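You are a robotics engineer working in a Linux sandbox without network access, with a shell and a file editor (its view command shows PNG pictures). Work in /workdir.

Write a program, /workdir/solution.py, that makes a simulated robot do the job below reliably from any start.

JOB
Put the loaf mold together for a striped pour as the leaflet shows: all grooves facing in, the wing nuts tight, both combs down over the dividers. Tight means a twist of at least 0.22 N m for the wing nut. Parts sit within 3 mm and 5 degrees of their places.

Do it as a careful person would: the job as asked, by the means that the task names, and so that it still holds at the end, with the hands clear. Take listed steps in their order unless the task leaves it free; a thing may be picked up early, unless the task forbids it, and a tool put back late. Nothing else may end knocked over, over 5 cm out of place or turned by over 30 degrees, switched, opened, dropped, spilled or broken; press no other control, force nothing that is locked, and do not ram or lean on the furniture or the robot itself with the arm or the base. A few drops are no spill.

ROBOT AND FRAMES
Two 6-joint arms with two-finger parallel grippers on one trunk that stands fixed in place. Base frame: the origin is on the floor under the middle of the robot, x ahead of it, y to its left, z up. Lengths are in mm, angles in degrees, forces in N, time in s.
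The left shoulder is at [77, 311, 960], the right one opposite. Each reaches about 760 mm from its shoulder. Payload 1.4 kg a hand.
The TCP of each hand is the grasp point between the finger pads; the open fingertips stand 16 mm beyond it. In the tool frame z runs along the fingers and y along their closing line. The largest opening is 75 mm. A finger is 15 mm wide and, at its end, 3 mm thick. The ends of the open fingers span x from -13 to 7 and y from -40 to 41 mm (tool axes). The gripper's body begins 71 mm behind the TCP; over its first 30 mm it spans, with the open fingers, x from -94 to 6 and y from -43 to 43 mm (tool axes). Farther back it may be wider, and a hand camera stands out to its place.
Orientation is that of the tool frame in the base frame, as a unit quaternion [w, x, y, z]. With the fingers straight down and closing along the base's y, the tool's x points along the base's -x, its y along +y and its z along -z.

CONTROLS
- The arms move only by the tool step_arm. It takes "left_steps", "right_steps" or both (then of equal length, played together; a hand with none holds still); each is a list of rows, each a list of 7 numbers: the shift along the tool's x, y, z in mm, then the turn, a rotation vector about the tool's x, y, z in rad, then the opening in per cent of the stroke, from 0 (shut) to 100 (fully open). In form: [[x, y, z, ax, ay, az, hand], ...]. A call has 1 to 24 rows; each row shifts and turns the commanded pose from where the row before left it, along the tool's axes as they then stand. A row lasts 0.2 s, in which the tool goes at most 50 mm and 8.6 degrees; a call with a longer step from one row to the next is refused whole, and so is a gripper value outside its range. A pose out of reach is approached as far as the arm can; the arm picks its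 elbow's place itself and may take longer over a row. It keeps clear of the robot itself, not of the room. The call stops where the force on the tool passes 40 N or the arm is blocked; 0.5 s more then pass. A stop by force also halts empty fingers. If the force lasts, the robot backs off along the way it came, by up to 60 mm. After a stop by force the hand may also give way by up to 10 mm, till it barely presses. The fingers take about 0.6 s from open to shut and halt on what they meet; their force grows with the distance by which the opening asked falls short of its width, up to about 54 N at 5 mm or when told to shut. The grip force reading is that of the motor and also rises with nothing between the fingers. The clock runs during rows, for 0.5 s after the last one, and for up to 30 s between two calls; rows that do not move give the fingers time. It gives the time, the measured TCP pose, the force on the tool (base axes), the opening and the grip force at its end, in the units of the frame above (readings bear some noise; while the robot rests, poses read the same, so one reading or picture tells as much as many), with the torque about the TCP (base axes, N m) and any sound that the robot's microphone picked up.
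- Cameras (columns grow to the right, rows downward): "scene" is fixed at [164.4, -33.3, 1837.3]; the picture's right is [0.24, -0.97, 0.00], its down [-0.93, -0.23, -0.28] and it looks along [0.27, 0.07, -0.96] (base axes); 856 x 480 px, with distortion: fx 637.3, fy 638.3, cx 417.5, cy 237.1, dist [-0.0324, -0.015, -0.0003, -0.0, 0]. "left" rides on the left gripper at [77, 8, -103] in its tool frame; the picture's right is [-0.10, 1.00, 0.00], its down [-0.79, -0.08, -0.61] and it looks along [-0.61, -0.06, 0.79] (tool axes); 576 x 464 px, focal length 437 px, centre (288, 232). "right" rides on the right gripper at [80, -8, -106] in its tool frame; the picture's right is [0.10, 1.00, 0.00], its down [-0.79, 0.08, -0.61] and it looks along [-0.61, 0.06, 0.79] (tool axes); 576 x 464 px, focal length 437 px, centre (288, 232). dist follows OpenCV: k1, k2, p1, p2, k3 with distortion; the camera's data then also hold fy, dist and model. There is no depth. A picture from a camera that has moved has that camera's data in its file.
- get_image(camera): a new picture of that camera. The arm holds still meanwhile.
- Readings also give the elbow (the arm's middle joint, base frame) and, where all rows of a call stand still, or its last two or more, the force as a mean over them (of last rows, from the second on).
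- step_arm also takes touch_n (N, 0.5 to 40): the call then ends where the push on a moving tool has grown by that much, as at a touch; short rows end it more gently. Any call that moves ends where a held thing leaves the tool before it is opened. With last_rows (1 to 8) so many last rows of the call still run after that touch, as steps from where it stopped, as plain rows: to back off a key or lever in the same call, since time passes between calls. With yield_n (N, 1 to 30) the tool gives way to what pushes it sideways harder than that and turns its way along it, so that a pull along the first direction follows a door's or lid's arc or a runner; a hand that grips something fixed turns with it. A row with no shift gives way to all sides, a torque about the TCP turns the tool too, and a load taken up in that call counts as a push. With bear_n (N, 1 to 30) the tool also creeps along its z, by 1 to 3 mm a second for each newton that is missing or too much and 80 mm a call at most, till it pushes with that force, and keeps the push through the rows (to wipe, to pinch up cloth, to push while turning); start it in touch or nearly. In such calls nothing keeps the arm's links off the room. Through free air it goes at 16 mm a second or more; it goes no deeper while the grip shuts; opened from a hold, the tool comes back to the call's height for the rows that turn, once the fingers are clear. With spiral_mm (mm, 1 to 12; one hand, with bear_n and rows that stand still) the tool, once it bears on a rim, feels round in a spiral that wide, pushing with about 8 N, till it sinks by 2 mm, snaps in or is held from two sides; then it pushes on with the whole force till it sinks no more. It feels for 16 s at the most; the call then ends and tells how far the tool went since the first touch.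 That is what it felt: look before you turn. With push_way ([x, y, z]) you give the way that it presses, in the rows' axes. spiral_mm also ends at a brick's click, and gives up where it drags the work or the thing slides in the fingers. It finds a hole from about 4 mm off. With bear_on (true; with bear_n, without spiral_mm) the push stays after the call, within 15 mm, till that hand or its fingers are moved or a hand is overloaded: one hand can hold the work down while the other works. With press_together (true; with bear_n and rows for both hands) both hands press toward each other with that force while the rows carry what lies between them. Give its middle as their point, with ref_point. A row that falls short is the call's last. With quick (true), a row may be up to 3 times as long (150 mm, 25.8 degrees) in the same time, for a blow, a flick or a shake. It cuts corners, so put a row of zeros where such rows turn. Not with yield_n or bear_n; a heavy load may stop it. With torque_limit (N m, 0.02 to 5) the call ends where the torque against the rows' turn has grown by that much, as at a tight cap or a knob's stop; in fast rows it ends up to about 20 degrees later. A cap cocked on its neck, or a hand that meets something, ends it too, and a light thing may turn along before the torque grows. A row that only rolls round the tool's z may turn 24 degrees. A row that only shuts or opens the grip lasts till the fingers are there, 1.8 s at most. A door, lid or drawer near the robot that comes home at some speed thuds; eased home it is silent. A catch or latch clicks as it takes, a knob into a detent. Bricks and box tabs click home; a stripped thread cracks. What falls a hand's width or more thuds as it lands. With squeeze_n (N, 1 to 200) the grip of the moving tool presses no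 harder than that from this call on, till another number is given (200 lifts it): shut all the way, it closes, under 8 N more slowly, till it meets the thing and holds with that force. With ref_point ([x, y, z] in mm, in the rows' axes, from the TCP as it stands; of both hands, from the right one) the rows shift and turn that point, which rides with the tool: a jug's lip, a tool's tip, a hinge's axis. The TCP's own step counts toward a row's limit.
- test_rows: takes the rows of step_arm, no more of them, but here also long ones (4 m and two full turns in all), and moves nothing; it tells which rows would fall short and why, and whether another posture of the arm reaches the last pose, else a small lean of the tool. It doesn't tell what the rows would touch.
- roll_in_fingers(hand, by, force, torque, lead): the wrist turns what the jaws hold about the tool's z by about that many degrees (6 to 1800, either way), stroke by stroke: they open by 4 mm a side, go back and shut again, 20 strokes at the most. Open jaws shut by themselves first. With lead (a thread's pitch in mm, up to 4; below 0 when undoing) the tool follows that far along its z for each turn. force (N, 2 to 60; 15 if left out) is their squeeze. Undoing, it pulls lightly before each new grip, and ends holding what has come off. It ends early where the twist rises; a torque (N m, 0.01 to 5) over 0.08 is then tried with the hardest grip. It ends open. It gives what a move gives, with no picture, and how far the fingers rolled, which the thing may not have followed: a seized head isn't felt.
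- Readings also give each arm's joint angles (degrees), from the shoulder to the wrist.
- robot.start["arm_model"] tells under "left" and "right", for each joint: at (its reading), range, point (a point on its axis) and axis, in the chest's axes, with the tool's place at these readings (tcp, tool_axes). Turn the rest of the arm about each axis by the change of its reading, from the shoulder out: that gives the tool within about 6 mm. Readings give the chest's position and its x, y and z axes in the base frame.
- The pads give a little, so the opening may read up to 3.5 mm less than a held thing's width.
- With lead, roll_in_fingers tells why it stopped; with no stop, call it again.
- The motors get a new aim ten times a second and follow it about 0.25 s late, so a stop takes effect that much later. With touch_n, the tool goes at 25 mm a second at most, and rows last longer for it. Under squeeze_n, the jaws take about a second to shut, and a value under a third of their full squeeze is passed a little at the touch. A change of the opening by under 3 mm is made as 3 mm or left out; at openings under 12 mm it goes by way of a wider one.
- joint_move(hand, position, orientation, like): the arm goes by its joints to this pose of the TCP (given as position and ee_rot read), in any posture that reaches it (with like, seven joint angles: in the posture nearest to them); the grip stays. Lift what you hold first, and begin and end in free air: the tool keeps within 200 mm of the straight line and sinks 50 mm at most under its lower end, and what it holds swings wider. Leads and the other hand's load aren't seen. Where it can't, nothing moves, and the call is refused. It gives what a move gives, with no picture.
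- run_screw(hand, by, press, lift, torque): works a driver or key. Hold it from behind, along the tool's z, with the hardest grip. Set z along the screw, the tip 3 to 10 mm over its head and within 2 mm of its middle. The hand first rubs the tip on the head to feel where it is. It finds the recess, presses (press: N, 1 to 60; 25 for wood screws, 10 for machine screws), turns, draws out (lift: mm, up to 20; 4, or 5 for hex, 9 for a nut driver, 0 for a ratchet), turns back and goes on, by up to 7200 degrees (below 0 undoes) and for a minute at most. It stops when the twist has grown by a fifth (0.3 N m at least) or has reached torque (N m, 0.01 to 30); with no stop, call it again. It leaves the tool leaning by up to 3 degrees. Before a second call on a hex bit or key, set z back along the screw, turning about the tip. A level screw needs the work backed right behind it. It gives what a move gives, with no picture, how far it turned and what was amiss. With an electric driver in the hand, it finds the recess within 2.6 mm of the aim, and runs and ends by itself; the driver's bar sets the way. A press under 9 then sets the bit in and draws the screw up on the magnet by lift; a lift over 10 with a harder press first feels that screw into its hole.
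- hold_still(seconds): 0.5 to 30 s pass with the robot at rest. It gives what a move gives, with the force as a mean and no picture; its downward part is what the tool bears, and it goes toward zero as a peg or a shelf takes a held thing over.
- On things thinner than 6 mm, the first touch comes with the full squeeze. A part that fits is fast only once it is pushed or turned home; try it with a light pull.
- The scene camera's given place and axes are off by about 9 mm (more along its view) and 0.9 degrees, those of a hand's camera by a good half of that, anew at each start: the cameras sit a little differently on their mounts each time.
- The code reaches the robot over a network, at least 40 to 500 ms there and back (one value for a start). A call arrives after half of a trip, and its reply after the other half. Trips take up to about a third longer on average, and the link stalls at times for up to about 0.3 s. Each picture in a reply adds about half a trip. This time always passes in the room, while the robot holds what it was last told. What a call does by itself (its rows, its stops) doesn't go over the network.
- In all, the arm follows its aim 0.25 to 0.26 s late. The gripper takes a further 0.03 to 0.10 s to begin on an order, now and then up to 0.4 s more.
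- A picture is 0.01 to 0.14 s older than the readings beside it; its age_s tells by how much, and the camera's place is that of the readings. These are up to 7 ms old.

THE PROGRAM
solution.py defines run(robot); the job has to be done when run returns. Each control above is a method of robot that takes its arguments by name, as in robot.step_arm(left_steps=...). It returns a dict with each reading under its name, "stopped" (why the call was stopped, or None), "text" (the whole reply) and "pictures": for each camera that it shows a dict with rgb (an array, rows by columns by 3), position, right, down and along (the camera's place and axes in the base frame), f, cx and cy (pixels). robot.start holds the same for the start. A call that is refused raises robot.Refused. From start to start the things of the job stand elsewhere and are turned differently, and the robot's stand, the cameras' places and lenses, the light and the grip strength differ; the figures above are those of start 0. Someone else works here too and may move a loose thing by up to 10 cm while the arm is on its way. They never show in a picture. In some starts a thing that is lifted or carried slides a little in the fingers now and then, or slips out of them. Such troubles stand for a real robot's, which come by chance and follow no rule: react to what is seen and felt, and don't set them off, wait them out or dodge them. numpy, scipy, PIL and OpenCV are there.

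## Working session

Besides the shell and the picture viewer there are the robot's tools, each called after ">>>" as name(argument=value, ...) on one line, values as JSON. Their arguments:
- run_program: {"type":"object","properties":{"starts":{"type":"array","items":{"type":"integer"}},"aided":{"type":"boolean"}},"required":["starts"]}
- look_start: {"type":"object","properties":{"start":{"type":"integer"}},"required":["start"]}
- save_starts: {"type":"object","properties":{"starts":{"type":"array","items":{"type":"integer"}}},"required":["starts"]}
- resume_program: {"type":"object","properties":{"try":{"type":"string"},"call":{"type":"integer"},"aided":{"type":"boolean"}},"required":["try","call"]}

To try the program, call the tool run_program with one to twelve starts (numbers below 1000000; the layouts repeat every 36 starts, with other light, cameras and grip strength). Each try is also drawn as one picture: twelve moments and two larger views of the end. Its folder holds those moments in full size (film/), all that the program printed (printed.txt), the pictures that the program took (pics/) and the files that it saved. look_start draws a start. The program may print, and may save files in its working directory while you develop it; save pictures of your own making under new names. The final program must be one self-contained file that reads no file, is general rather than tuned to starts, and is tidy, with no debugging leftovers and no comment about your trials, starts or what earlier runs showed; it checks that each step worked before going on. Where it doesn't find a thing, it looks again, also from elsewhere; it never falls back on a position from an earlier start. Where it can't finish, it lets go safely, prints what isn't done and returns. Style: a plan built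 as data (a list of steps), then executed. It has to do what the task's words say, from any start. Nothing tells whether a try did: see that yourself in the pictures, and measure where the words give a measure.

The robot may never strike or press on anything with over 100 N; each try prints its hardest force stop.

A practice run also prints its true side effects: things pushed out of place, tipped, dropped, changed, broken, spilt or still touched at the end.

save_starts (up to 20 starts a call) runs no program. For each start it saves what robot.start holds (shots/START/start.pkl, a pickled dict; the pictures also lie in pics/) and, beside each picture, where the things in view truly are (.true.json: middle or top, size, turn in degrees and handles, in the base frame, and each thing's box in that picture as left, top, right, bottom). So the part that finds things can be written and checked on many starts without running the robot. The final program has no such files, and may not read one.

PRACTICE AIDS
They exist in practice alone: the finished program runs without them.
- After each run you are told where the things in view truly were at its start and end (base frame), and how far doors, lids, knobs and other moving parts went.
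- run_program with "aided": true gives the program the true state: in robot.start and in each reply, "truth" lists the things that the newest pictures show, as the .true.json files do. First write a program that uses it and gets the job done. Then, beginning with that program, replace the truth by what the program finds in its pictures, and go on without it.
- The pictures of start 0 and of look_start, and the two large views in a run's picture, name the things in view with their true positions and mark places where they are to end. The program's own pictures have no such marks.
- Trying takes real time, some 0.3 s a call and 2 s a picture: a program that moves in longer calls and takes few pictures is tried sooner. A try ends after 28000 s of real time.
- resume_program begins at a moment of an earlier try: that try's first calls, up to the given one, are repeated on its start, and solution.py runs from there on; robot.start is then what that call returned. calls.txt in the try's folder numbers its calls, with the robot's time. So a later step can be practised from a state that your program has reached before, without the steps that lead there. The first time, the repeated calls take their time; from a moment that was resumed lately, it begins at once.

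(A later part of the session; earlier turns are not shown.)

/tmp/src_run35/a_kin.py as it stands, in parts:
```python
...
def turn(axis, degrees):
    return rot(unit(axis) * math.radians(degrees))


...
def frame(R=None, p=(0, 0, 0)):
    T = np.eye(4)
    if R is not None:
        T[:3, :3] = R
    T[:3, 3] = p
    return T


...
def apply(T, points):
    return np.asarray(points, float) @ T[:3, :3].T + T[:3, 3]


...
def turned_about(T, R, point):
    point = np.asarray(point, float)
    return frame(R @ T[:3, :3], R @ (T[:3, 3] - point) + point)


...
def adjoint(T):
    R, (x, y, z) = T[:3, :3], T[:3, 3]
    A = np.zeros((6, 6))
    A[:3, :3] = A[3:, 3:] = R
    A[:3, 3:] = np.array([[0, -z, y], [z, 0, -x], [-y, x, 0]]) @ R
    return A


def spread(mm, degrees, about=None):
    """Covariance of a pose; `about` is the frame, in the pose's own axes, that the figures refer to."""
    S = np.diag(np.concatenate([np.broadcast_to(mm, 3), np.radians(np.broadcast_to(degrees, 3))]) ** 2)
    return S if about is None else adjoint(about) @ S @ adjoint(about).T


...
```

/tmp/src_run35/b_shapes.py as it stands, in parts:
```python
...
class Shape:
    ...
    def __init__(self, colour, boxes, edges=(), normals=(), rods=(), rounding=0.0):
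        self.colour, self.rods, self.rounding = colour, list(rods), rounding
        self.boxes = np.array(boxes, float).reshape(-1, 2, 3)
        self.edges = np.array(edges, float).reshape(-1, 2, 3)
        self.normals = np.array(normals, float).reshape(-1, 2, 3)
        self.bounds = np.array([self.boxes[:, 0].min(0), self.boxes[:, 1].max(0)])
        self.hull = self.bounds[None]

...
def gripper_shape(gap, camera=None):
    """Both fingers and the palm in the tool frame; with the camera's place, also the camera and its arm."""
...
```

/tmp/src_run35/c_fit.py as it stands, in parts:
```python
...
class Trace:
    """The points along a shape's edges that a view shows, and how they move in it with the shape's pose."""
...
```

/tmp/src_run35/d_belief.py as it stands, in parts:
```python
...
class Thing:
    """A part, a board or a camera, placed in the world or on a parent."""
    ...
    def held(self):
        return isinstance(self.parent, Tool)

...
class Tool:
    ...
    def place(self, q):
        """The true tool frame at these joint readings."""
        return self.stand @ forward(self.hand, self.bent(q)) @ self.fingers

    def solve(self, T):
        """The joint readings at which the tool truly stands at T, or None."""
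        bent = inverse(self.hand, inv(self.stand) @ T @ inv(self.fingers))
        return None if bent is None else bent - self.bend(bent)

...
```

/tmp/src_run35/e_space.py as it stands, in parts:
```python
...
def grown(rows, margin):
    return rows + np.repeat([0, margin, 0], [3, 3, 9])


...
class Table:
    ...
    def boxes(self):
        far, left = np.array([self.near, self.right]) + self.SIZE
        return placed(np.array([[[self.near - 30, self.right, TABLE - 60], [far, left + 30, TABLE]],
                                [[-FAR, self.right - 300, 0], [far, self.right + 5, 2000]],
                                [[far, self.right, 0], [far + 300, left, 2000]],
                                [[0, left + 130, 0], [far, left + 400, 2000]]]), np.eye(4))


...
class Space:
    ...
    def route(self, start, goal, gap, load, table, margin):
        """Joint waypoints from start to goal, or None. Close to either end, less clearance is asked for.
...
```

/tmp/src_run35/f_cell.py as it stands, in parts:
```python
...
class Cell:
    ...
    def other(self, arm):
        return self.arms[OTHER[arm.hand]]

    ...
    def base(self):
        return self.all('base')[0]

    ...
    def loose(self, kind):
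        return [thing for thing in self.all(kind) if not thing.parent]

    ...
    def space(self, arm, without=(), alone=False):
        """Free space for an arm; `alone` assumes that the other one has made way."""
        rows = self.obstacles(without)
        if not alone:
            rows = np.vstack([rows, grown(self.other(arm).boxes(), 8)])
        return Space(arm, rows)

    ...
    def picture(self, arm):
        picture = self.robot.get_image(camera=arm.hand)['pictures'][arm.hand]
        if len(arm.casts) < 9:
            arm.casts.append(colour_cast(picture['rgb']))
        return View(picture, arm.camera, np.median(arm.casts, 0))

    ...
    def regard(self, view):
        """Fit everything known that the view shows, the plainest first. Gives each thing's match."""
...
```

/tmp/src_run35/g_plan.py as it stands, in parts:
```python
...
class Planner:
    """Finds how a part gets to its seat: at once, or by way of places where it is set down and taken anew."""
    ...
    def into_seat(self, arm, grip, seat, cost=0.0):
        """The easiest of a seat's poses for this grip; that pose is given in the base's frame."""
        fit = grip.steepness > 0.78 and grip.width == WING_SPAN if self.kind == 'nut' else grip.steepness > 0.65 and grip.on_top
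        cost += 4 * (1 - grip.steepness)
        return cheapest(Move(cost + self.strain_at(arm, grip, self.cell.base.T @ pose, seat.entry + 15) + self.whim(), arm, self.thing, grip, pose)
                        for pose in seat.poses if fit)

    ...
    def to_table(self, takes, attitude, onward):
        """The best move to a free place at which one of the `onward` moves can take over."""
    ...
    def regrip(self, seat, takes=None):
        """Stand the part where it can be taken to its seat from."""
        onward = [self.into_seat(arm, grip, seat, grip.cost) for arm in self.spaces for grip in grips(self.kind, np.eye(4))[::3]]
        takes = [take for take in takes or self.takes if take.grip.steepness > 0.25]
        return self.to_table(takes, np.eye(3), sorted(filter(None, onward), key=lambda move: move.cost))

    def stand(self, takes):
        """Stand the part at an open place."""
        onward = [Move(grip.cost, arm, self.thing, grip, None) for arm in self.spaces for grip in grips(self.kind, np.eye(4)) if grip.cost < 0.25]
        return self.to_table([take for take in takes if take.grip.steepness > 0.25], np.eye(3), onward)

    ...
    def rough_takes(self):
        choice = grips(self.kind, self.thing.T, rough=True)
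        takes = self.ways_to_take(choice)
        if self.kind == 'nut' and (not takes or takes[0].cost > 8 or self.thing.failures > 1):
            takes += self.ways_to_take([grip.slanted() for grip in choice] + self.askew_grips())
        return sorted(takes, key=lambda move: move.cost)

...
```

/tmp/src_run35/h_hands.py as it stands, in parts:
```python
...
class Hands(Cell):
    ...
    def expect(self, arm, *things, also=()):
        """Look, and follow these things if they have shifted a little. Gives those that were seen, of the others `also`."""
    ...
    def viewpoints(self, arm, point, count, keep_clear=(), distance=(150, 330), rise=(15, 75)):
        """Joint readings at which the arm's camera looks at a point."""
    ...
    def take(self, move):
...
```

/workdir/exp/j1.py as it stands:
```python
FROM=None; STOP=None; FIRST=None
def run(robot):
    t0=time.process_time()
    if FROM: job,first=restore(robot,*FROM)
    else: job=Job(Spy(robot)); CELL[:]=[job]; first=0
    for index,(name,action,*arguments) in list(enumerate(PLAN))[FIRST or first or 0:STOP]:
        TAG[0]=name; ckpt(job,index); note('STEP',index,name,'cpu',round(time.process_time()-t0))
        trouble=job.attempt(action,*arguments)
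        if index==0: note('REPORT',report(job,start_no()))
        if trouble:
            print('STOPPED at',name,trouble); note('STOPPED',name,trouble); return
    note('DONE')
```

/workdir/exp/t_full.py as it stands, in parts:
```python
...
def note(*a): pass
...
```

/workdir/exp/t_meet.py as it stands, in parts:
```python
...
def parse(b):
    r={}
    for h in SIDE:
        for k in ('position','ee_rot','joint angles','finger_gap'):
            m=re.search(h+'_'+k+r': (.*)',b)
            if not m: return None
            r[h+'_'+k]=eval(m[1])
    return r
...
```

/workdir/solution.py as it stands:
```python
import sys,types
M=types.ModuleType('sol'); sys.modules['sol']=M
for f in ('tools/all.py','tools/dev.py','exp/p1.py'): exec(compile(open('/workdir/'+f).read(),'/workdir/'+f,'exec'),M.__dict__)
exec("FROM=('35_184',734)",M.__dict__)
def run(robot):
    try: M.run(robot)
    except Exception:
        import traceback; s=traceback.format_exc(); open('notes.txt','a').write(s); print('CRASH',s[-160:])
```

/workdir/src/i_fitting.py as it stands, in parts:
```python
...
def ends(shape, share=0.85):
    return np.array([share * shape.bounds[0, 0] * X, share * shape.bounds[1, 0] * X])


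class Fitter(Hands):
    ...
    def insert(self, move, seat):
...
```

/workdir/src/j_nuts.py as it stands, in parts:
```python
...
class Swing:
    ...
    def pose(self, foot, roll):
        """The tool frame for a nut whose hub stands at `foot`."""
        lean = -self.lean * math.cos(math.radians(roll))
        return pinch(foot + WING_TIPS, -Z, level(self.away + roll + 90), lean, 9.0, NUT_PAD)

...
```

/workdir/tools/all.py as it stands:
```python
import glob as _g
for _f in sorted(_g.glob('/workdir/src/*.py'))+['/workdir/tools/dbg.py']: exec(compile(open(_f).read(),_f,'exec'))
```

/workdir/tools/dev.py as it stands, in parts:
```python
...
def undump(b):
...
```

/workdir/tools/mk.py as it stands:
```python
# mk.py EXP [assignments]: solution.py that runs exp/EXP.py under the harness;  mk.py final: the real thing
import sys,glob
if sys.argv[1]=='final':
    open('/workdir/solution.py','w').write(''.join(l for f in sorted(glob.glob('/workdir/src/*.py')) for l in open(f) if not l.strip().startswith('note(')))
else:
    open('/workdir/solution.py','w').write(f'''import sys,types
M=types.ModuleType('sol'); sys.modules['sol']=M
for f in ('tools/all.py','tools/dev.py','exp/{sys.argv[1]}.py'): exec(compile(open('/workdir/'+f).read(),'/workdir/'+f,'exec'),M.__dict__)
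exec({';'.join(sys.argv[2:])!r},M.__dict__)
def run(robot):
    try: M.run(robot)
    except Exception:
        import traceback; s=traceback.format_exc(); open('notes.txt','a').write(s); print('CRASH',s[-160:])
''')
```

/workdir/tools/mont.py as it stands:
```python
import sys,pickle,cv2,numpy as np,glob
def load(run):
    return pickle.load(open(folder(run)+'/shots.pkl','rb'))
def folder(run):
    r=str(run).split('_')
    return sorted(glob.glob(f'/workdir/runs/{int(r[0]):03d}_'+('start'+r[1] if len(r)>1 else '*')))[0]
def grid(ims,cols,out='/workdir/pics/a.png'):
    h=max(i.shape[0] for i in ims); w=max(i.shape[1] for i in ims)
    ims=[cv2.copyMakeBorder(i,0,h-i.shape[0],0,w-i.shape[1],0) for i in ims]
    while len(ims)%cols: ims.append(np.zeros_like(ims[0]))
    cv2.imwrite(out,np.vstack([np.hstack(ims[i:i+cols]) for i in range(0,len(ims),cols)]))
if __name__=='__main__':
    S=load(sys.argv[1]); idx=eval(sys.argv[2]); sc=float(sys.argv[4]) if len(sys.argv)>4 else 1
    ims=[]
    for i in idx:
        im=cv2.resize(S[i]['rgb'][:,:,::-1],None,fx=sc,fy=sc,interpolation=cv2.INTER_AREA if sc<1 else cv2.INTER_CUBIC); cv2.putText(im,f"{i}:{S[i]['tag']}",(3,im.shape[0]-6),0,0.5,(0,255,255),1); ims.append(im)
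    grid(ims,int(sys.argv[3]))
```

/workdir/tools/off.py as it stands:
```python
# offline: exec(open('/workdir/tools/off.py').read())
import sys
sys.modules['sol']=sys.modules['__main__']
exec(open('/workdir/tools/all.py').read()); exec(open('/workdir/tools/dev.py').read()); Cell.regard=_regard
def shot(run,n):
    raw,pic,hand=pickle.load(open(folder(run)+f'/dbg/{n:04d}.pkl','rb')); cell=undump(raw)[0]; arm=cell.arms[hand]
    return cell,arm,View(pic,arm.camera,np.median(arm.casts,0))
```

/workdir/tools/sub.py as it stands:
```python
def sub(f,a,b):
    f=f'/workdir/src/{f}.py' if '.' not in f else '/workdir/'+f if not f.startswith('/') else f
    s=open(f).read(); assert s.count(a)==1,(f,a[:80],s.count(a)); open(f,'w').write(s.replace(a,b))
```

```bash
cd /workdir; cat > /tmp/e2.py <<'E'
import sys; sys.path.insert(0,'/workdir/tools')
from sub import sub
sub('g_plan','''    def __init__(self, cell, thing):
        self.cell, self.thing, self.kind = cell, thing, thing.kind
''','''    def __init__(self, cell, thing, lenience=0.1):
        self.cell, self.thing, self.kind = cell, thing, thing.kind
        # A hold turns out a little otherwise than planned, so the hand may lean more once it has the part.
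        self.lenience = lenience if thing.held else 0.0
''')
sub('g_plan','''        fit = grip.steepness > 0.78 and grip.width == WING_SPAN if self.kind == 'nut' else grip.steepness > 0.65 and grip.on_top
''','''        steepness = grip.steepness + self.lenience
        fit = steepness > 0.78 and grip.width == WING_SPAN if self.kind == 'nut' else steepness > 0.65 and grip.on_top
''')
sub('g_plan','if steepness > 0.68 and drop < 12:','if steepness + self.lenience > 0.68 and drop < 12:')
sub('g_plan','''    def pass_on(self, take, seat):''','''    def anywhere(self, take):
        """Leave the held part at a free place, in whatever attitude the hold allows."""
        return (self.kind != 'divider' and self.stand([take]) or self.lay([take], turn(X, 90)) or self.lay([take], turn(X, -90))
                or self.to_table([take], self.thing.T[:3, :3], [take]))

    def pass_on(self, take, seat):''')
sub('h_hands','''        planner, take = Planner(self, arm.held), arm.taken
        move = (arm.held.kind != 'divider' and planner.stand([take]) or planner.lay([take], turn(X, 90)) or planner.lay([take], turn(X, -90))
                or planner.to_table([take], arm.held.T[:3, :3], [take]))
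''','''        move = Planner(self, arm.held).anywhere(arm.taken) or Planner(self, arm.held, 0.6).anywhere(arm.taken)
''')
sub('f_cell','''
    def look(self, arm):
        return self.regard(self.picture(arm))
''','')
E
grep -n "\.look(" src/*.py; python /tmp/e2.py; cat > exp/t_n.py <<'E'
import sys; sys.path.insert(0,'/workdir/tools')
exec(open('/workdir/tools/off.py').read())
from mont import folder
def show(m): return m and (round(m.cost,1),m.arm.hand,round(math.degrees(math.acos(np.clip(m.grip.steepness,-1,1)))),m.pose[:3,3].round())
cell=undump(pickle.load(open(folder('35_181')+'/dbg/0499.pkl','rb'))[0])[0]; cell.__class__=Job
arm=cell.arms['right']; th=arm.held
for ang in (0,3,-3,-6):
    L=th.local.copy(); cell.belief.put(th,turned_about(L,turn(Y,ang),NUT_PAD),arm.tool,spread(1,1)); t0=time.time()
    p=Planner(cell,th); take=arm.taken
    print(round(take.grip.steepness,2),[show(p.into_seat(arm,take.grip,s)) for s in PLATE_SEATS],show(p.regrip(PLATE_SEATS[0],[take])),show(p.anywhere(take)),round(time.time()-t0))
    cell.belief.put(th,L,arm.tool,spread(1,1))
cell=undump(pickle.load(open(folder('35_184')+'/dbg/1178.pkl','rb'))[0])[0] if os.path.exists(folder('35_184')+'/dbg/1178.pkl') else undump(pickle.load(open(folder('35_184')+'/dbg/1176.pkl','rb'))[0])[0]; cell.__class__=Job
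for nut in cell.loose('nut'):
    p=Planner(cell,nut); t0=time.time(); R=p.rough_takes()
    print(apply(inv(cell.base.T),nut.middle).round(),round(nut.T[2,2],2),len(p.takes),len(R),[show(m) for m in R[:3]],round(time.time()-t0))
E
python exp/t_n.py; sed -n 1,183p src/b_shapes.py | grep -n "^[A-Z_, ]* = \|FINGER_SLABS\|def gripper_shape" -A1 | head -60
```

```text
0.67 [(np.float64(3.0), 'right', 48, array([-107.,    0.,   21.])), None] (np.float64(9.2), 'right', 48, array([ 256., -154.,  740.])) (np.float64(7.7), 'right', 48, array([494.,  26., 740.])) 1
0.63 [(np.float64(3.3), 'right', 51, array([-107.,    0.,   21.])), None] (np.float64(9.9), 'right', 51, array([ 265., -137.,  740.])) (np.float64(6.8), 'right', 51, array([335., 289., 748.])) 1
0.71 [(np.float64(2.8), 'right', 45, array([-107.,    0.,   21.])), None] (np.float64(9.7), 'right', 45, array([ 251., -171.,  740.])) (np.float64(7.3), 'right', 45, array([327., 282., 748.])) 1
0.74 [(np.float64(2.6), 'right', 42, array([-107.,    0.,   21.])), None] (np.float64(8.7), 'right', 42, array([527., -61., 740.])) (np.float64(7.7), 'right', 42, array([500.,  41., 740.])) 1
[425. 220.   8.] 1.0 11 28 [(2.8, 'right', 19, array([ 545., -423.,  740.])), (2.9, 'right', 12, array([ 545., -423.,  740.])), (3.0, 'right', 26, array([ 545., -423.,  740.]))] 0
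[-68.   2.  31.] 1.0 0 0 [] 5
[-67. -25.  31.] 1.0 0 0 [] 6
[-81. -42.  36.] 0.03 0 0 [] 6
5:TABLE = 740.0
6:BOARD_THICK, BASE_THICK, WALL_HIGH = 8.0, 21.0, 70.0
7:STUD_X, STUD_Y, STUD_TOP = 78.0, 61.0, 98.0
8:GROOVE_X, NOTCH_X, NOTCH_DEEP, LANE = 107.0, 33.0, 8.0, 25.0
9:HUB_RADIUS, HUB_HIGH, WING_THICK = 7.5, 9.6, 3.0
10:WING = [(7.3, 2.9), (11.6, 4.7), (17.1, 11.2), (17.5, 14.0), (16.0, 18.3), (13.2, 19.2), (9.8, 18.4), (5.6, 9.8)]
11:BOTH = (-1, 1)
12:FAR = 999.0
13-
--
79:        M = np.transpose(np.pad(solid, 1), (k, a, b)).astype(int)[1:-1]
80-        count = M[:, :-1, :-1] + M[:, 1:, :-1] + M[:, :-1, 1:] + M[:, 1:, 1:]
--
135:SHAPES = {
136-    'base': base_shape(),
--
144:KILOGRAMS = {'wall': 0.35, 'plate': 0.08, 'divider': 0.06, 'comb': 0.04, 'nut': 0.02, 'base': 0.0}
145-
--
149:STROKE, TIP = 75.0, 15.6
150-# A finger's outer front edge, inner back edge and inner front edge: x, distance from the pad, z.
151:FINGER_OUTER = [(6.7, 2.2, 13.4), (6.7, 3.05, 10), (6.8, 4.2, 3), (6.9, 5.55, -5), (7.0, 7.1, -14), (7.2, 11.05, -24),
152-                (7.3, 15.5, -35), (7.5, 20.0, -46)]
153:FINGER_BACK = [(-5.1, 0, 13.4), (-8.0, 0, 10), (-12.7, 0, 5), (-18.25, 0.1, -1), (-23.3, 0.4, -7), (-28.4, 0.7, -13),
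154-               (-33.5, 1.0, -19), (-38.5, 1.3, -25)]
155:FINGER_INNER = [(6.7, 0, 13.4), (6.9, 0.35, -5), (7.3, 2.2, -35)]
156-# Slabs that enclose a finger: upper z, lower z, reach toward -x, thickness.
157:FINGER_SLABS = [(14.5, 10, 8, 3.2), (10, 4, 14, 4.3), (4, -4, 21, 5.7), (-4, -14, 30, 7.4), (-14, -22, 37, 10.5),
158-                (-22, -30, 45, 13.8), (-30, -38, 56, 17), (-38, -48, 74, 21), (-48, -71, 94, 26)]
159:FINGER_REACH = np.array([5.1, 9, 17, 28, 40, 50, 59, 69, 80])
160:HAND_BOXES = [([-94, -50, -101], [10, 50, -62]), ([-84, -40, -205], [-6, 40, -101])]
161-
--
163:def gripper_shape(gap, camera=None):
164-    """Both fingers and the palm in the tool frame; with the camera's place, also the camera and its arm."""
--
167:        A, B, C = (np.array(line) * [1, s, 1] + s * gap / 2 * Y for line in (FINGER_OUTER, FINGER_BACK, FINGER_INNER))
168-        edges += [[A[0], C[0]], [C[0], B[0]], C[:2], C[1:]]
--
173:        for hi, lo, back, thick in FINGER_SLABS:
174-            inner, outer = s * gap / 2, s * (gap / 2 + thick)
--
181:    for fingers in np.split(gripper.hull[:2 * len(FINGER_SLABS)], 2):
182-        fingers[:, 0, 0], fingers[0, 1, 2] = -FINGER_REACH, TIP
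```

```bash
cd /workdir; python tools/mk.py final; cat > tools/lint.py <<'E'
import ast,re,collections,builtins
src=open('/workdir/solution.py').read(); t=ast.parse(src)
uses=collections.Counter(); defs={}
for n in ast.walk(t):
    if isinstance(n,ast.Name):
        if isinstance(n.ctx,ast.Load): uses[n.id]+=1
        else: defs.setdefault(n.id,n.lineno)
    elif isinstance(n,ast.Attribute):
        if isinstance(n.ctx,ast.Load): uses[n.attr]+=1
        else: defs.setdefault(n.attr,n.lineno)
    elif isinstance(n,(ast.FunctionDef,ast.ClassDef)): defs[n.name]=n.lineno
    elif isinstance(n,ast.alias): defs[(n.asname or n.name).split('.')[0]]=0
    elif isinstance(n,ast.arg): defs.setdefault(n.arg,n.lineno)
print('unused',[(k,v) for k,v in defs.items() if not uses[k] and not k.startswith('_')])
names={n.id for n in ast.walk(t) if isinstance(n,ast.Name) and isinstance(n.ctx,ast.Load)}
print('undefined',[k for k in names if k not in defs and not hasattr(builtins,k)])
for f in ast.walk(t):
    if isinstance(f,ast.FunctionDef):
        st={n.id for n in ast.walk(f) if isinstance(n,ast.Name) and isinstance(n.ctx,ast.Store)}|{a.arg for a in f.args.args}
        ld={n.id for n in ast.walk(f) if isinstance(n,ast.Name) and isinstance(n.ctx,ast.Load)}
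        u=st-ld-{'_','self'}
        if u: print('local',f.name,f.lineno,u)
L=src.split('\n'); print(len(L),'lines; longest',max(map(len,L)),'; >140:',sum(len(l)>140 for l in L))
E
python tools/lint.py; head -30 solution.py; grep -n "#" solution.py | grep -v "# -----" | cut -c1-170
```

```text
unused [('run', 3021), ('time', 0)]
undefined []
local pinch_nut 2271 {'seen'}
3030 lines; longest 160 ; >140: 30
import math
import re
import time
import numpy as np
import cv2
from scipy.sparse.csgraph import dijkstra
from scipy.spatial.distance import cdist
from scipy.spatial.transform import Rotation

# ---------------------------------------------------------------- frames

X, Y, Z = np.eye(3)


def unit(v):
    v = np.asarray(v, float)
    return v / (np.linalg.norm(v) + 1e-12)


def rot(v):
    """Rotation matrix of a rotation vector in radians."""
    return cv2.Rodrigues(np.asarray(v, float).reshape(3, 1))[0]


def rotvec(R):
    return Rotation.from_matrix(R).as_rotvec()


def turn(axis, degrees):
    return rot(unit(axis) * math.radians(degrees))
330:# Every part stands on z = 0 with its length along x and its grooves, if any, toward -y.
346:# A finger's outer front edge, inner back edge and inner front edge: x, distance from the pad, z.
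352:# Slabs that enclose a finger: upper z, lower z, reach toward -x, thickness.
652:        # The points of one edge share its error, so a long edge counts for less than their sum.
1477:        # A hold turns out a little otherwise than planned, so the hand may lean more once it has the part.
1663:        # A nut may spin as it is pushed, so it is its middle that keeps a wing's length from other things.
1705:# The ways in which a part can fill the same box and yet differ.
2172:# The twist asked of a tight nut as the motors read it, their friction included.
2174:# Turned this far from the wing tips, the pads hold the hub and bear on the wings like a wrench.
2478:# Nothing on the table reaches above the first box; the others hold the leaflet and the room's wall until they are seen.
2480:# The strips in which the table's right and near edges are looked for.
2482:# The share of a thing that a picture has to show, and of that the share in its colour.
2485:# The share of its outline that has to lie on edges of the picture.
2488:# The area in square millimetres of a patch that is worth a closer look.
2490:# So many views of the base show an arm's errors well enough to place other things.
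```

```bash
cd /workdir; sed -i '/^import time$/d' src/a_kin.py; grep -n "time\." src/*.py | head; grep -n "import time" tools/*.py exp/j1.py | head -3; head -c 1500 runs/035_start184/calls.txt; echo; ls runs/035_start184/pics | head -6; ls runs/035_start184/pics | wc -l; ls runs/035_start184/dbg | wc -l; cat runs/035_start184/pics/$(ls runs/035_start184/pics | grep json | sed -n 5p) | head -c 700; df -h /workdir | tail -1
```

```text
1 0.1 s get_image
2 0.8 s get_image
3 2.8 s step_arm
4 4.3 s step_arm
5 6.8 s step_arm
6 6.9 s get_image
7 10.0 s step_arm
8 10.1 s get_image
9 13.9 s step_arm
10 16.3 s step_arm
11 16.4 s get_image
12 21.3 s step_arm
13 21.3 s get_image
14 24.7 s step_arm
15 27.4 s step_arm
16 27.4 s get_image
17 30.2 s step_arm
18 33.3 s step_arm
19 33.3 s get_image
20 40.8 s step_arm
21 45.1 s step_arm
22 45.1 s get_image
23 52.1 s step_arm
24 52.1 s get_image
25 57.0 s step_arm
26 57.0 s get_image
27 64.6 s step_arm
28 64.7 s get_image
29 75.0 s step_arm
30 76.2 s step_arm
31 76.2 s get_image
32 80.9 s step_arm
33 80.9 s get_image
34 92.4 s step_arm
35 94.0 s step_arm
36 94.0 s get_image
37 100.0 s step_arm
38 100.0 s get_image
39 108.8 s step_arm
40 109.9 s step_arm
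41 109.9 s get_image
42 117.0 s step_arm
43 117.1 s get_image
44 124.5 s step_arm
45 125.4 s step_arm
46 125.5 s get_image
47 130.4 s step_arm
48 130.5 s get_image
49 135.9 s step_arm
50 136.0 s get_image
51 139.1 s step_arm
52 139.2 s get_image
53 143.0 s step_arm
54 143.0 s get_image
55 150.7 s step_arm
56 152.9 s step_arm
57 152.9 s get_image
58 159.8 s step_arm
59 161.4 s step_arm
60 161.4 s get_image
61 166.2 s step_arm
62 166.2 s get_image
63 171.5 s step_arm
64 171.6 s get_image
65 175.2 s step_arm
66 175.3 s get_image
67 180.2 s step_arm
68 181.8 s step_arm
69 181.8 s get_image
70 184.9 s step_arm
71 184.9 s get_image
72 186.3 s step_arm
73 186.4 s get_image
74 187.4 s step_arm
75 190.6 s step_arm
76 192.3 s step_arm

000_left.json
000_left.png
000_right.json
000_right.png
000_scene.json
000_scene.png
1050
1044
{"position": [167.1, -486.5, 1071.0], "right": [-0.0955, 0.9953, -0.0168], "down": [0.7866, 0.0859, 0.6115], "along": [0.6101, 0.0451, -0.7911], "f": 436.6, "cx": 288.0, "cy": 232.0, "age_s": 0.048}/dev/vda        252G   65G   17G  80% /
```

```bash
cd /workdir; du -sh runs/035_start184 runs/035_start184/{dbg,pics,ckpt}; du -sh runs; ls runs | cut -c1-3 | sort | uniq -c | tr '\n' ' '; sed -i '1i import time' tools/all.py; python - <<'E'
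import sys; sys.path.insert(0,'/workdir/tools')
from sub import sub
sub('j_nuts','seen = self.expect(arm, self.base, nut)','self.expect(arm, self.base, nut)')
sub('j_nuts',"note('   wings', nut in seen, ","note('   wings', ")
E
head -5 tools/all.py; python tools/mk.py final; python tools/lint.py
```

```text
1.6G	runs/035_start184
64G	runs
      1 003       1 004       2 005       2 006       1 007       1 008       1 009       1 010       1 011       1 012       1 013       1 014       1 015       3 016       1 017       1 018       1 019       1 020       1 021       1 022       1 023       1 024       3 025      12 026       8 027       6 028      12 029       2 030       1 031      12 032       1 033      12 034      12 035       1 036 import time
import glob as _g
for _f in sorted(_g.glob('/workdir/src/*.py'))+['/workdir/tools/dbg.py']: exec(compile(open(_f).read(),_f,'exec'))
unused [('run', 3020)]
undefined []
3029 lines; longest 160 ; >140: 30
```

```bash
cd /workdir; du -shc runs/*/dbg | tail -1; du -shc runs/*/pics | tail -1; du -shc runs/*/ckpt | tail -1; find runs/02[89]_* runs/03[0-3]_* -path '*/dbg/*.pkl' -delete; for s in 125 128 132 133 134 135 138 140 141 142 144; do find runs/034_start$s/dbg -name '*.pkl' -delete; done; df -h /workdir | tail -1
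```

```text
54G	total
7.3G	total
1.7G	total
/dev/vda        252G   30G   52G  36% /
```

>>> run_program(starts=[217,220])

```text
start 217: the program ran to its end; ended at 3468 s after 2379 calls; force stops 0; side effects: none; picture: runs/037_start217/film.png
truly, at the start (base frame, mm): mold base middle [458.0, -57.0, 789.0], turned -85.0 degrees; long wall middle [451.0, 415.0, 780.0], turned 51.0 degrees; grooved end plate middle [496.0, 195.0, 783.0], turned -90.0 degrees; long wall middle [431.0, 268.0, 783.0], turned 0.0 degrees; grooved end plate middle [366.0, 195.0, 783.0], turned -90.0 degrees; divider middle [465.0, -269.0, 790.0], turned 0.0 degrees; divider middle [465.0, -309.0, 790.0], turned 0.0 degrees; divider middle [465.0, -349.0, 790.0], turned 0.0 degrees; spacer comb middle [480.0, -406.0, 767.0], turned -90.0 degrees; spacer comb middle [480.0, -451.0, 767.0], turned -90.0 degrees; wing nut middle [421.0, -236.0, 747.0], turned -103.0 degrees; wing nut middle [362.0, -494.0, 747.0], turned 170.0 degrees; wing nut middle [324.0, -155.0, 747.0], turned 45.0 degrees; wing nut middle [265.0, -442.0, 747.0], turned 136.0 degrees; mold wall board middle [431.0, 240.0, 750.0], turned -90.0 degrees; mold divider board middle [440.0, -366.0, 754.0], turned -90.0 degrees
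truly, at the end (base frame, mm): mold base middle [373.0, -52.0, 789.0], turned -84.0 degrees; long wall middle [312.0, -59.0, 796.0], turned 96.0 degrees; grooved end plate middle [384.0, -158.0, 796.0], turned -83.0 degrees; long wall middle [433.0, -45.0, 796.0], turned -84.0 degrees; grooved end plate middle [361.0, 55.0, 796.0], turned 97.0 degrees; divider middle [348.0, -55.0, 803.0], turned 96.0 degrees; divider middle [373.0, -51.0, 803.0], turned 96.0 degrees; divider middle [398.0, -50.0, 803.0], turned 96.0 degrees; spacer comb middle [377.0, -84.0, 842.0], turned -83.0 degrees; spacer comb middle [369.0, -19.0, 842.0], turned -83.0 degrees; wing nut middle [321.0, -136.0, 840.0], turned -47.0 degrees; wing nut middle [442.0, -123.0, 840.0], turned -27.0 degrees; wing nut middle [425.0, 32.0, 840.0], turned 73.0 degrees; wing nut middle [303.0, 19.0, 840.0], turned -13.0 degrees; mold divider board middle [440.0, -365.0, 754.0], turned -90.0 degrees; mold wall board middle [431.0, 240.0, 750.0], turned -90.0 degrees
The mold is together.

start 220: the program ran to its end; ended at 2511 s after 1395 calls; force stops 1, the hardest at 40 N; side effects: none; picture: runs/037_start220/film.png
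truly, at the start (base frame, mm): mold base middle [502.0, 29.0, 789.0], turned 17.0 degrees; long wall middle [503.0, 548.0, 751.0], turned -168.0 degrees; grooved end plate middle [591.0, 324.0, 783.0], turned -87.0 degrees; long wall middle [523.0, 394.0, 783.0], turned 3.0 degrees; grooved end plate middle [461.0, 318.0, 783.0], turned -87.0 degrees; divider middle [560.0, -164.0, 790.0], turned 0.0 degrees; divider middle [560.0, -204.0, 790.0], turned 0.0 degrees; divider middle [560.0, -244.0, 790.0], turned 0.0 degrees; spacer comb middle [574.0, -300.0, 767.0], turned -90.0 degrees; spacer comb middle [574.0, -345.0, 767.0], turned -90.0 degrees; wing nut middle [621.0, -388.0, 750.0], turned -93.0 degrees; wing nut middle [457.0, -294.0, 755.0], turned 142.0 degrees; wing nut middle [378.0, -184.0, 747.0], turned -155.0 degrees; wing nut middle [471.0, -392.0, 747.0], turned 150.0 degrees; mold wall board middle [524.0, 366.0, 750.0], turned -87.0 degrees; mold divider board middle [535.0, -260.0, 754.0], turned -90.0 degrees
truly, at the end (base frame, mm): mold base middle [384.0, 20.0, 789.0], turned 82.0 degrees; long wall middle [325.0, 29.0, 796.0], turned 82.0 degrees; grooved end plate middle [400.0, 126.0, 796.0], turned 81.0 degrees; long wall middle [444.0, 11.0, 796.0], turned -98.0 degrees; grooved end plate middle [370.0, -86.0, 796.0], turned -99.0 degrees; divider middle [361.0, 23.0, 803.0], turned 82.0 degrees; divider middle [410.0, 17.0, 803.0], turned 82.0 degrees; divider middle [385.0, 20.0, 803.0], turned 82.0 degrees; spacer comb middle [381.0, -13.0, 842.0], turned -98.0 degrees; spacer comb middle [391.0, 52.0, 842.0], turned -99.0 degrees; wing nut middle [313.0, -48.0, 840.0], turned 126.0 degrees; wing nut middle [336.0, 106.0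, 840.0], turned -173.0 degrees; wing nut middle [456.0, 88.0, 840.0], turned 119.0 degrees; wing nut middle [433.0, -66.0, 840.0], turned -46.0 degrees; mold wall board middle [524.0, 366.0, 750.0], turned -87.0 degrees; mold divider board middle [534.0, -260.0, 754.0], turned -90.0 degrees
The mold is together.
```

```bash
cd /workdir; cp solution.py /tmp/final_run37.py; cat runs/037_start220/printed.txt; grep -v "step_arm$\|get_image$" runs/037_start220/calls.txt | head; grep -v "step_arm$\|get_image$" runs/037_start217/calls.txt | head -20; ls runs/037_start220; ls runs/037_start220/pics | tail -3
```

```text
The mold is together.
calls.txt
film
film.png
pics
printed.txt
solution.py
988_left.png
996_left.json
996_left.png
```

View /workdir/runs/037_start217/film.png

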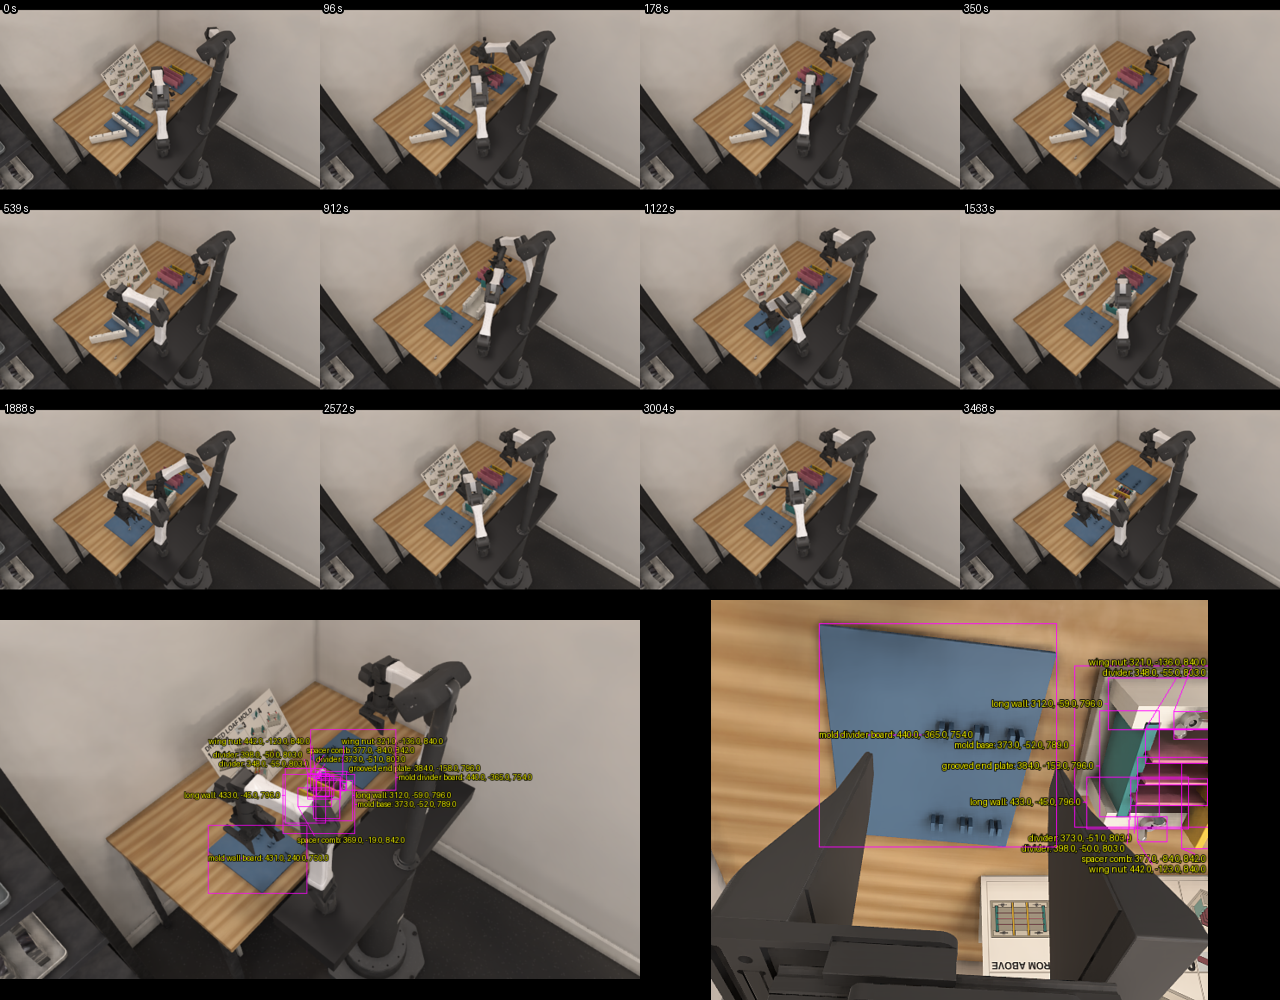

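```bash
cd /workdir; cat > tools/pv.py <<'E'
# pv.py RUN FROM TO COUNT [COLS] [SCALE]: montage of raw pictures of a run
import sys,glob,cv2,os,numpy as np
sys.path.insert(0,'/workdir/tools')
from mont import folder,grid
a=sys.argv; n=lambda f:int(os.path.basename(f).split('_')[0])
fs=sorted((f for f in glob.glob(folder(a[1])+'/pics/*.png') if int(a[2])<=n(f)<=int(a[3])),key=n)
fs=[fs[i] for i in sorted(set(np.linspace(0,len(fs)-1,int(a[4])).astype(int)))]; sc=float(a[6]) if len(a)>6 else .35; ims=[]
for f in fs:
    im=cv2.resize(cv2.imread(f),(int(576*sc),int(464*sc)),interpolation=cv2.INTER_AREA); cv2.putText(im,os.path.basename(f)[:-4][:6],(2,14),0,.5,(0,255,255),2); ims.append(im)
grid(ims,int(a[5]) if len(a)>5 else 7)
E
ls runs/037_start217/pics | grep png | sed 's/_.*//' | sort -n | tail -1; awk '$2>1100 && !a{print; a=1} $2>3000 && !b{print; b=1}' runs/037_start217/calls.txt; python tools/pv.py 37_217 650 2200 42
```

```text
2448
733 1101.5 s step_arm
2071 3000.5 s step_arm
```

View /workdir/pics/a.png

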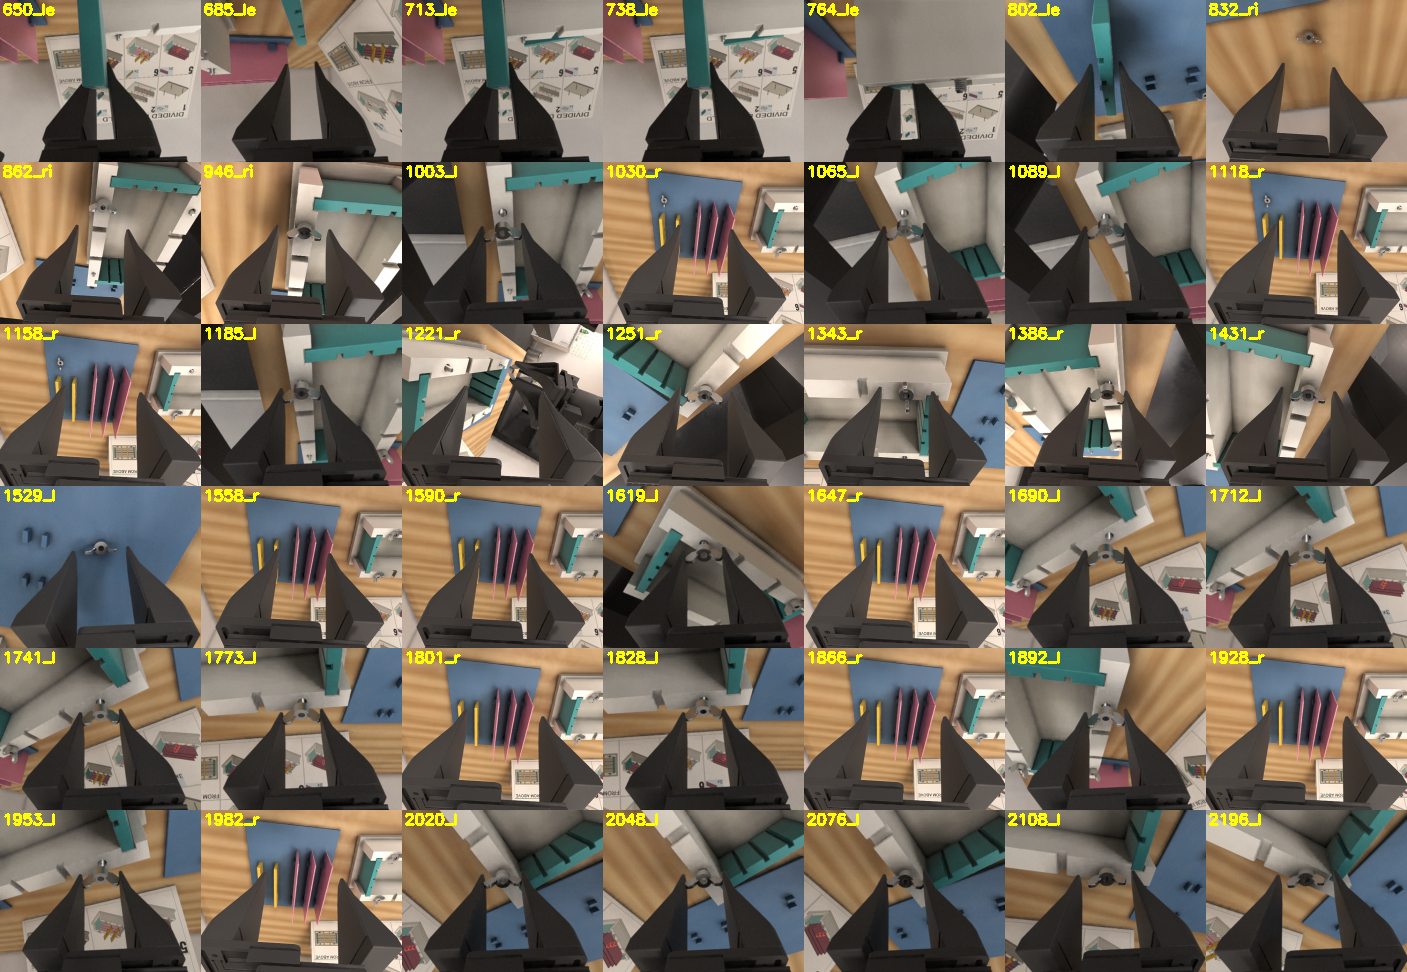

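```bash
cd /workdir; cat > exp/t_w.py <<'E'
import sys; sys.path.insert(0,'/workdir/tools'); A=sys.argv[1:]
exec(open('/workdir/tools/off.py').read())
from mont import folder
import inspect
cell=undump(pickle.load(open(folder(A[0])+f'/dbg/{int(A[1]):04d}.pkl','rb'))[0])[0]; cell.__class__=Job
arm=next(a for a in cell.arms.values() if a.held); eye=cell.other(arm); nut=arm.held
seat=min(NUT_SEATS,key=lambda s:np.linalg.norm(apply(cell.base.T,s.place)-nut.middle))
goal=frame(nut.T[:3,:3],apply(cell.base.T,seat.place))
keep=[grown(arm.boxes(arm.tool.solve(goal@inv(nut.local)),48),18)]
pts=apply(goal,ends(nut.shape)); print(arm.hand,nut.middle,eye.T[:3,3])
t0=time.time(); V=cell.viewpoints(eye,pts.mean(0),24,keep); print(len(V),time.time()-t0)
others=[(gripper_shape(arm.gap),arm.T)]; fingers,prior=gripper_shape(STROKE),np.linalg.inv(spread(2,2))
for q in V:
    T=eye.tool.place(q); eye.lens.camera=Thing('camera',T@eye.camera.local); row=[]
    for thing in (nut,cell.base):
        solids=others+[(fingers,T)]+[(t.shape,t.T) for t in cell.things if t is not thing and t.parent]
        tr=Trace(eye.lens,thing.shape,thing.T,solids,10.0); H=prior.copy(); tot=0
        if tr.count:
            w=tr.weight/(1+0.16*np.bincount(tr.edge,tr.weight))[tr.edge]; H+=(tr.J.T*w)@tr.J
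        for p in apply(inv(thing.T),pts):
            Ad=adjoint(frame(None,-p))[:3]; tot+=np.trace(Ad@np.linalg.solve(H,Ad.T))
        row+=[round(tr.seen),round(tot,1)]
    c=eye.lens.camera.T[:3,3]; sp=cell.space(eye)
    print(row,(c-pts.mean(0)).round(),round(np.abs(q-eye.q).sum()),q is eye.q, any(sp.route(eye.q,q,STROKE,None,None,m) is not None for m in (25,11)))
E
ls runs/035_start184/dbg | grep pkl | awk -F. '$1>=786 && $1<=796' | tr '\n' ' '; python exp/t_w.py 35_184 $(ls runs/035_start184/dbg | grep pkl | awk -F. '$1>=786{print $1+0; exit}'); cat src/e_space.py | sed -n 60,177p
```

```text
0790.pkl 0791.pkl 0792.pkl 0794.pkl 0795.pkl right [338.27 116.22 864.95] [ 271.51  339.6  1029.66]
1 0.5692331790924072
[0, np.float64(26.4), 36, np.float64(10.7)] [-158.  235.  303.] 0 True True

    def leaflet(self):
        """A box round the leaflet, which leans back from a straight line at which the wood ends. No box while no such line shows."""
        mean, yaws = np.float32(self.wood / self.weight), range(-24, 25, 2)
        offsets = np.moveaxis(np.mgrid[-45:46, -45:46], 0, -1) * self.CELL
        kernels = [-np.sign(p[..., 0]) * (np.abs(p) < [20, LEAFLET_WIDE / 2]).all(-1) for p in (offsets @ turn(Z, yaw)[:2, :2] for yaw in yaws)]
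        contrast = np.array([cv2.filter2D(mean, -1, 2 * kernel / np.abs(kernel).sum(), borderType=cv2.BORDER_CONSTANT) for kernel in kernels])
        k, i, j = np.unravel_index(contrast.argmax(), contrast.shape)
        if contrast[k, i, j] < 0.65:
            return NO_BOXES
        T, steps = frame(turn(Z, yaws[k]), self.points[i, j]), np.arange(LEAFLET_WIDE / 2 - 10, LEAFLET_WIDE, self.CELL)
        bare = [lookup(mean, (apply(T, 12 * X + side * np.outer(steps, Y))[:, :2] - self.LOW)[:, ::-1] / self.CELL) > 0.1 for side in BOTH]
        right, left = (np.append(steps[wood], LEAFLET_WIDE)[0] + 10 for wood in bare)
        return placed(np.array([[[-12, -right, -10], [120, left, LEAFLET_HIGH + 8]]]), T @ frame(turn(Y, LEAFLET_LEAN)))

    def inset(self, points):
        """How far points lie inside the table's edges."""
        p = np.asarray(points)[..., :2] - [self.near, self.right]
        return np.minimum(p, self.SIZE - p).min(-1)

    def boxes(self):
        far, left = np.array([self.near, self.right]) + self.SIZE
        return placed(np.array([[[self.near - 30, self.right, TABLE - 60], [far, left + 30, TABLE]],
                                [[-FAR, self.right - 300, 0], [far, self.right + 5, 2000]],
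                                [[far, self.right, 0], [far + 300, left, 2000]],
                                [[0, left + 130, 0], [far, left + 400, 2000]]]), np.eye(4))


def links(hand, q):
    """Boxes round the shoulder, upper arm, forearm and wrist."""
    _, points, axes = chain(hand, q)
    rows = []
    for a, b, half in ((points[0] - 60 * Z, points[0] + Z, 42), (points[1], points[2], 42), (points[2], points[3], 46), (points[3], points[4], 50)):
        way = unit(b - a)
        R = np.column_stack([np.cross(axes[1], way), axes[1], way])
        rows.append(np.concatenate([(a + b) / 2, [half, half, np.linalg.norm(b - a) / 2 + 35], R.ravel()]))
    return np.array(rows)


class Space:
    """What one arm has to keep clear of."""

    def __init__(self, arm, obstacles):
        self.arm, self.obstacles = arm, obstacles

    def room(self, q, gap, load=None, enough=40.0):
        """Clearance of the whole arm at these joint readings; `load` is a carried (shape, pose in the hand)."""
        T = self.arm.tool.place(q)
        own = links(self.arm.hand, q)
        hand = placed(self.arm.hull(gap), T)
        if load is not None:
            hand = np.vstack([hand, placed(load[0].hull, T @ load[1])])
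        return min(separation(np.vstack([hand, own[2:]]), self.obstacles, enough), separation(hand, own[:2], enough) + 10)

    def grazing(self):
        """The same space for fingertips that are meant to come down to the table or a board."""
        rows = self.obstacles.copy()
        rows[tops(rows) < TABLE + BOARD_THICK + 3, 2] -= 4
        return Space(self.arm, rows)

    def fits(self, T, gap, margin):
        q = self.arm.tool.solve(T)
        return slack(q) > 3 and self.room(q, gap, None, margin + 1) > margin

    def route(self, start, goal, gap, load, table, margin):
        """Joint waypoints from start to goal, or None. Close to either end, less clearance is asked for.

        If a table is given, the hand stays over it."""
        tool = self.arm.tool
        ends = [(tool.place(q), self.room(q, gap, load)) for q in (start, goal)]
        inset = table and min([75] + [table.inset(end[:3, 3]) for end, _ in ends]) - 15

        def passable(a, b):
            n = int(np.abs(b - a) @ [0.5, 0.5, 0.4, 0.25, 0.2, 0.15]) + 2
            for s in np.random.default_rng(0).permutation(np.linspace(0, 1, n)):
                q = a + s * (b - a)
                T = tool.place(q)
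                need = min([margin] + [room - 2 + 0.12 * np.dot(apart(T, end), [1, 1]) for end, room in ends])
                if (table and table.inset(T[:3, 3]) < inset) or self.room(q, gap, load, need + 1) < need:
                    return False
            return True

        nodes = [start, goal]
        for q, (T, _) in zip((start, goal), ends):
            inward = unit((shoulder(self.arm.hand) - T[:3, 3]) * [1, 1, 0])
            for up, back in ((35, 0), (70, 0), (110, 0), (160, 0), (40, 40), (80, 60), (140, 70), (200, 90), (60, -60), (170, -70), (240, -60)):
                nodes.append(tool.solve(shifted(T, up * Z + back * inward)))
        rng = np.random.default_rng(0)
        for extra in (0, 25, 60):
            nodes = [q for q in nodes[2:] + [(start + goal) / 2 + rng.normal([0, -10, -5, 0, 0, 0], [25, 15, 20, 20, 20, 40]) for _ in range(extra)]
                     if slack(q) > 2 and self.room(q, gap, load) > min(margin, ends[0][1] + 5, ends[1][1] + 5)]
            nodes = [start, goal] + nodes
            path = shortest(nodes, passable)
            if path:
                return path
        return None


def shortest(nodes, passable):
    """The shortest chain from the first node to the second; links are tested only when they come up."""
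    Q = np.array(nodes) * [1, 1, 1, 0.5, 0.5, 0.25]
    cost = np.linalg.norm(Q[:, None] - Q[None], axis=-1) + 8
    good = set()
    for _ in range(150):
        distance, before = dijkstra(cost, indices=0, return_predecessors=True)
        if not np.isfinite(distance[1]):
            return None
        order = [1]
        while order[0]:
            order.insert(0, before[order[0]])
        for i, j in zip(order, order[1:]):
            if (i, j) not in good and not passable(nodes[i], nodes[j]):
                cost[i, j] = cost[j, i] = 0
                break
            good.add((i, j))
        else:
            return [nodes[i] for i in order[1:]]
    return None
```

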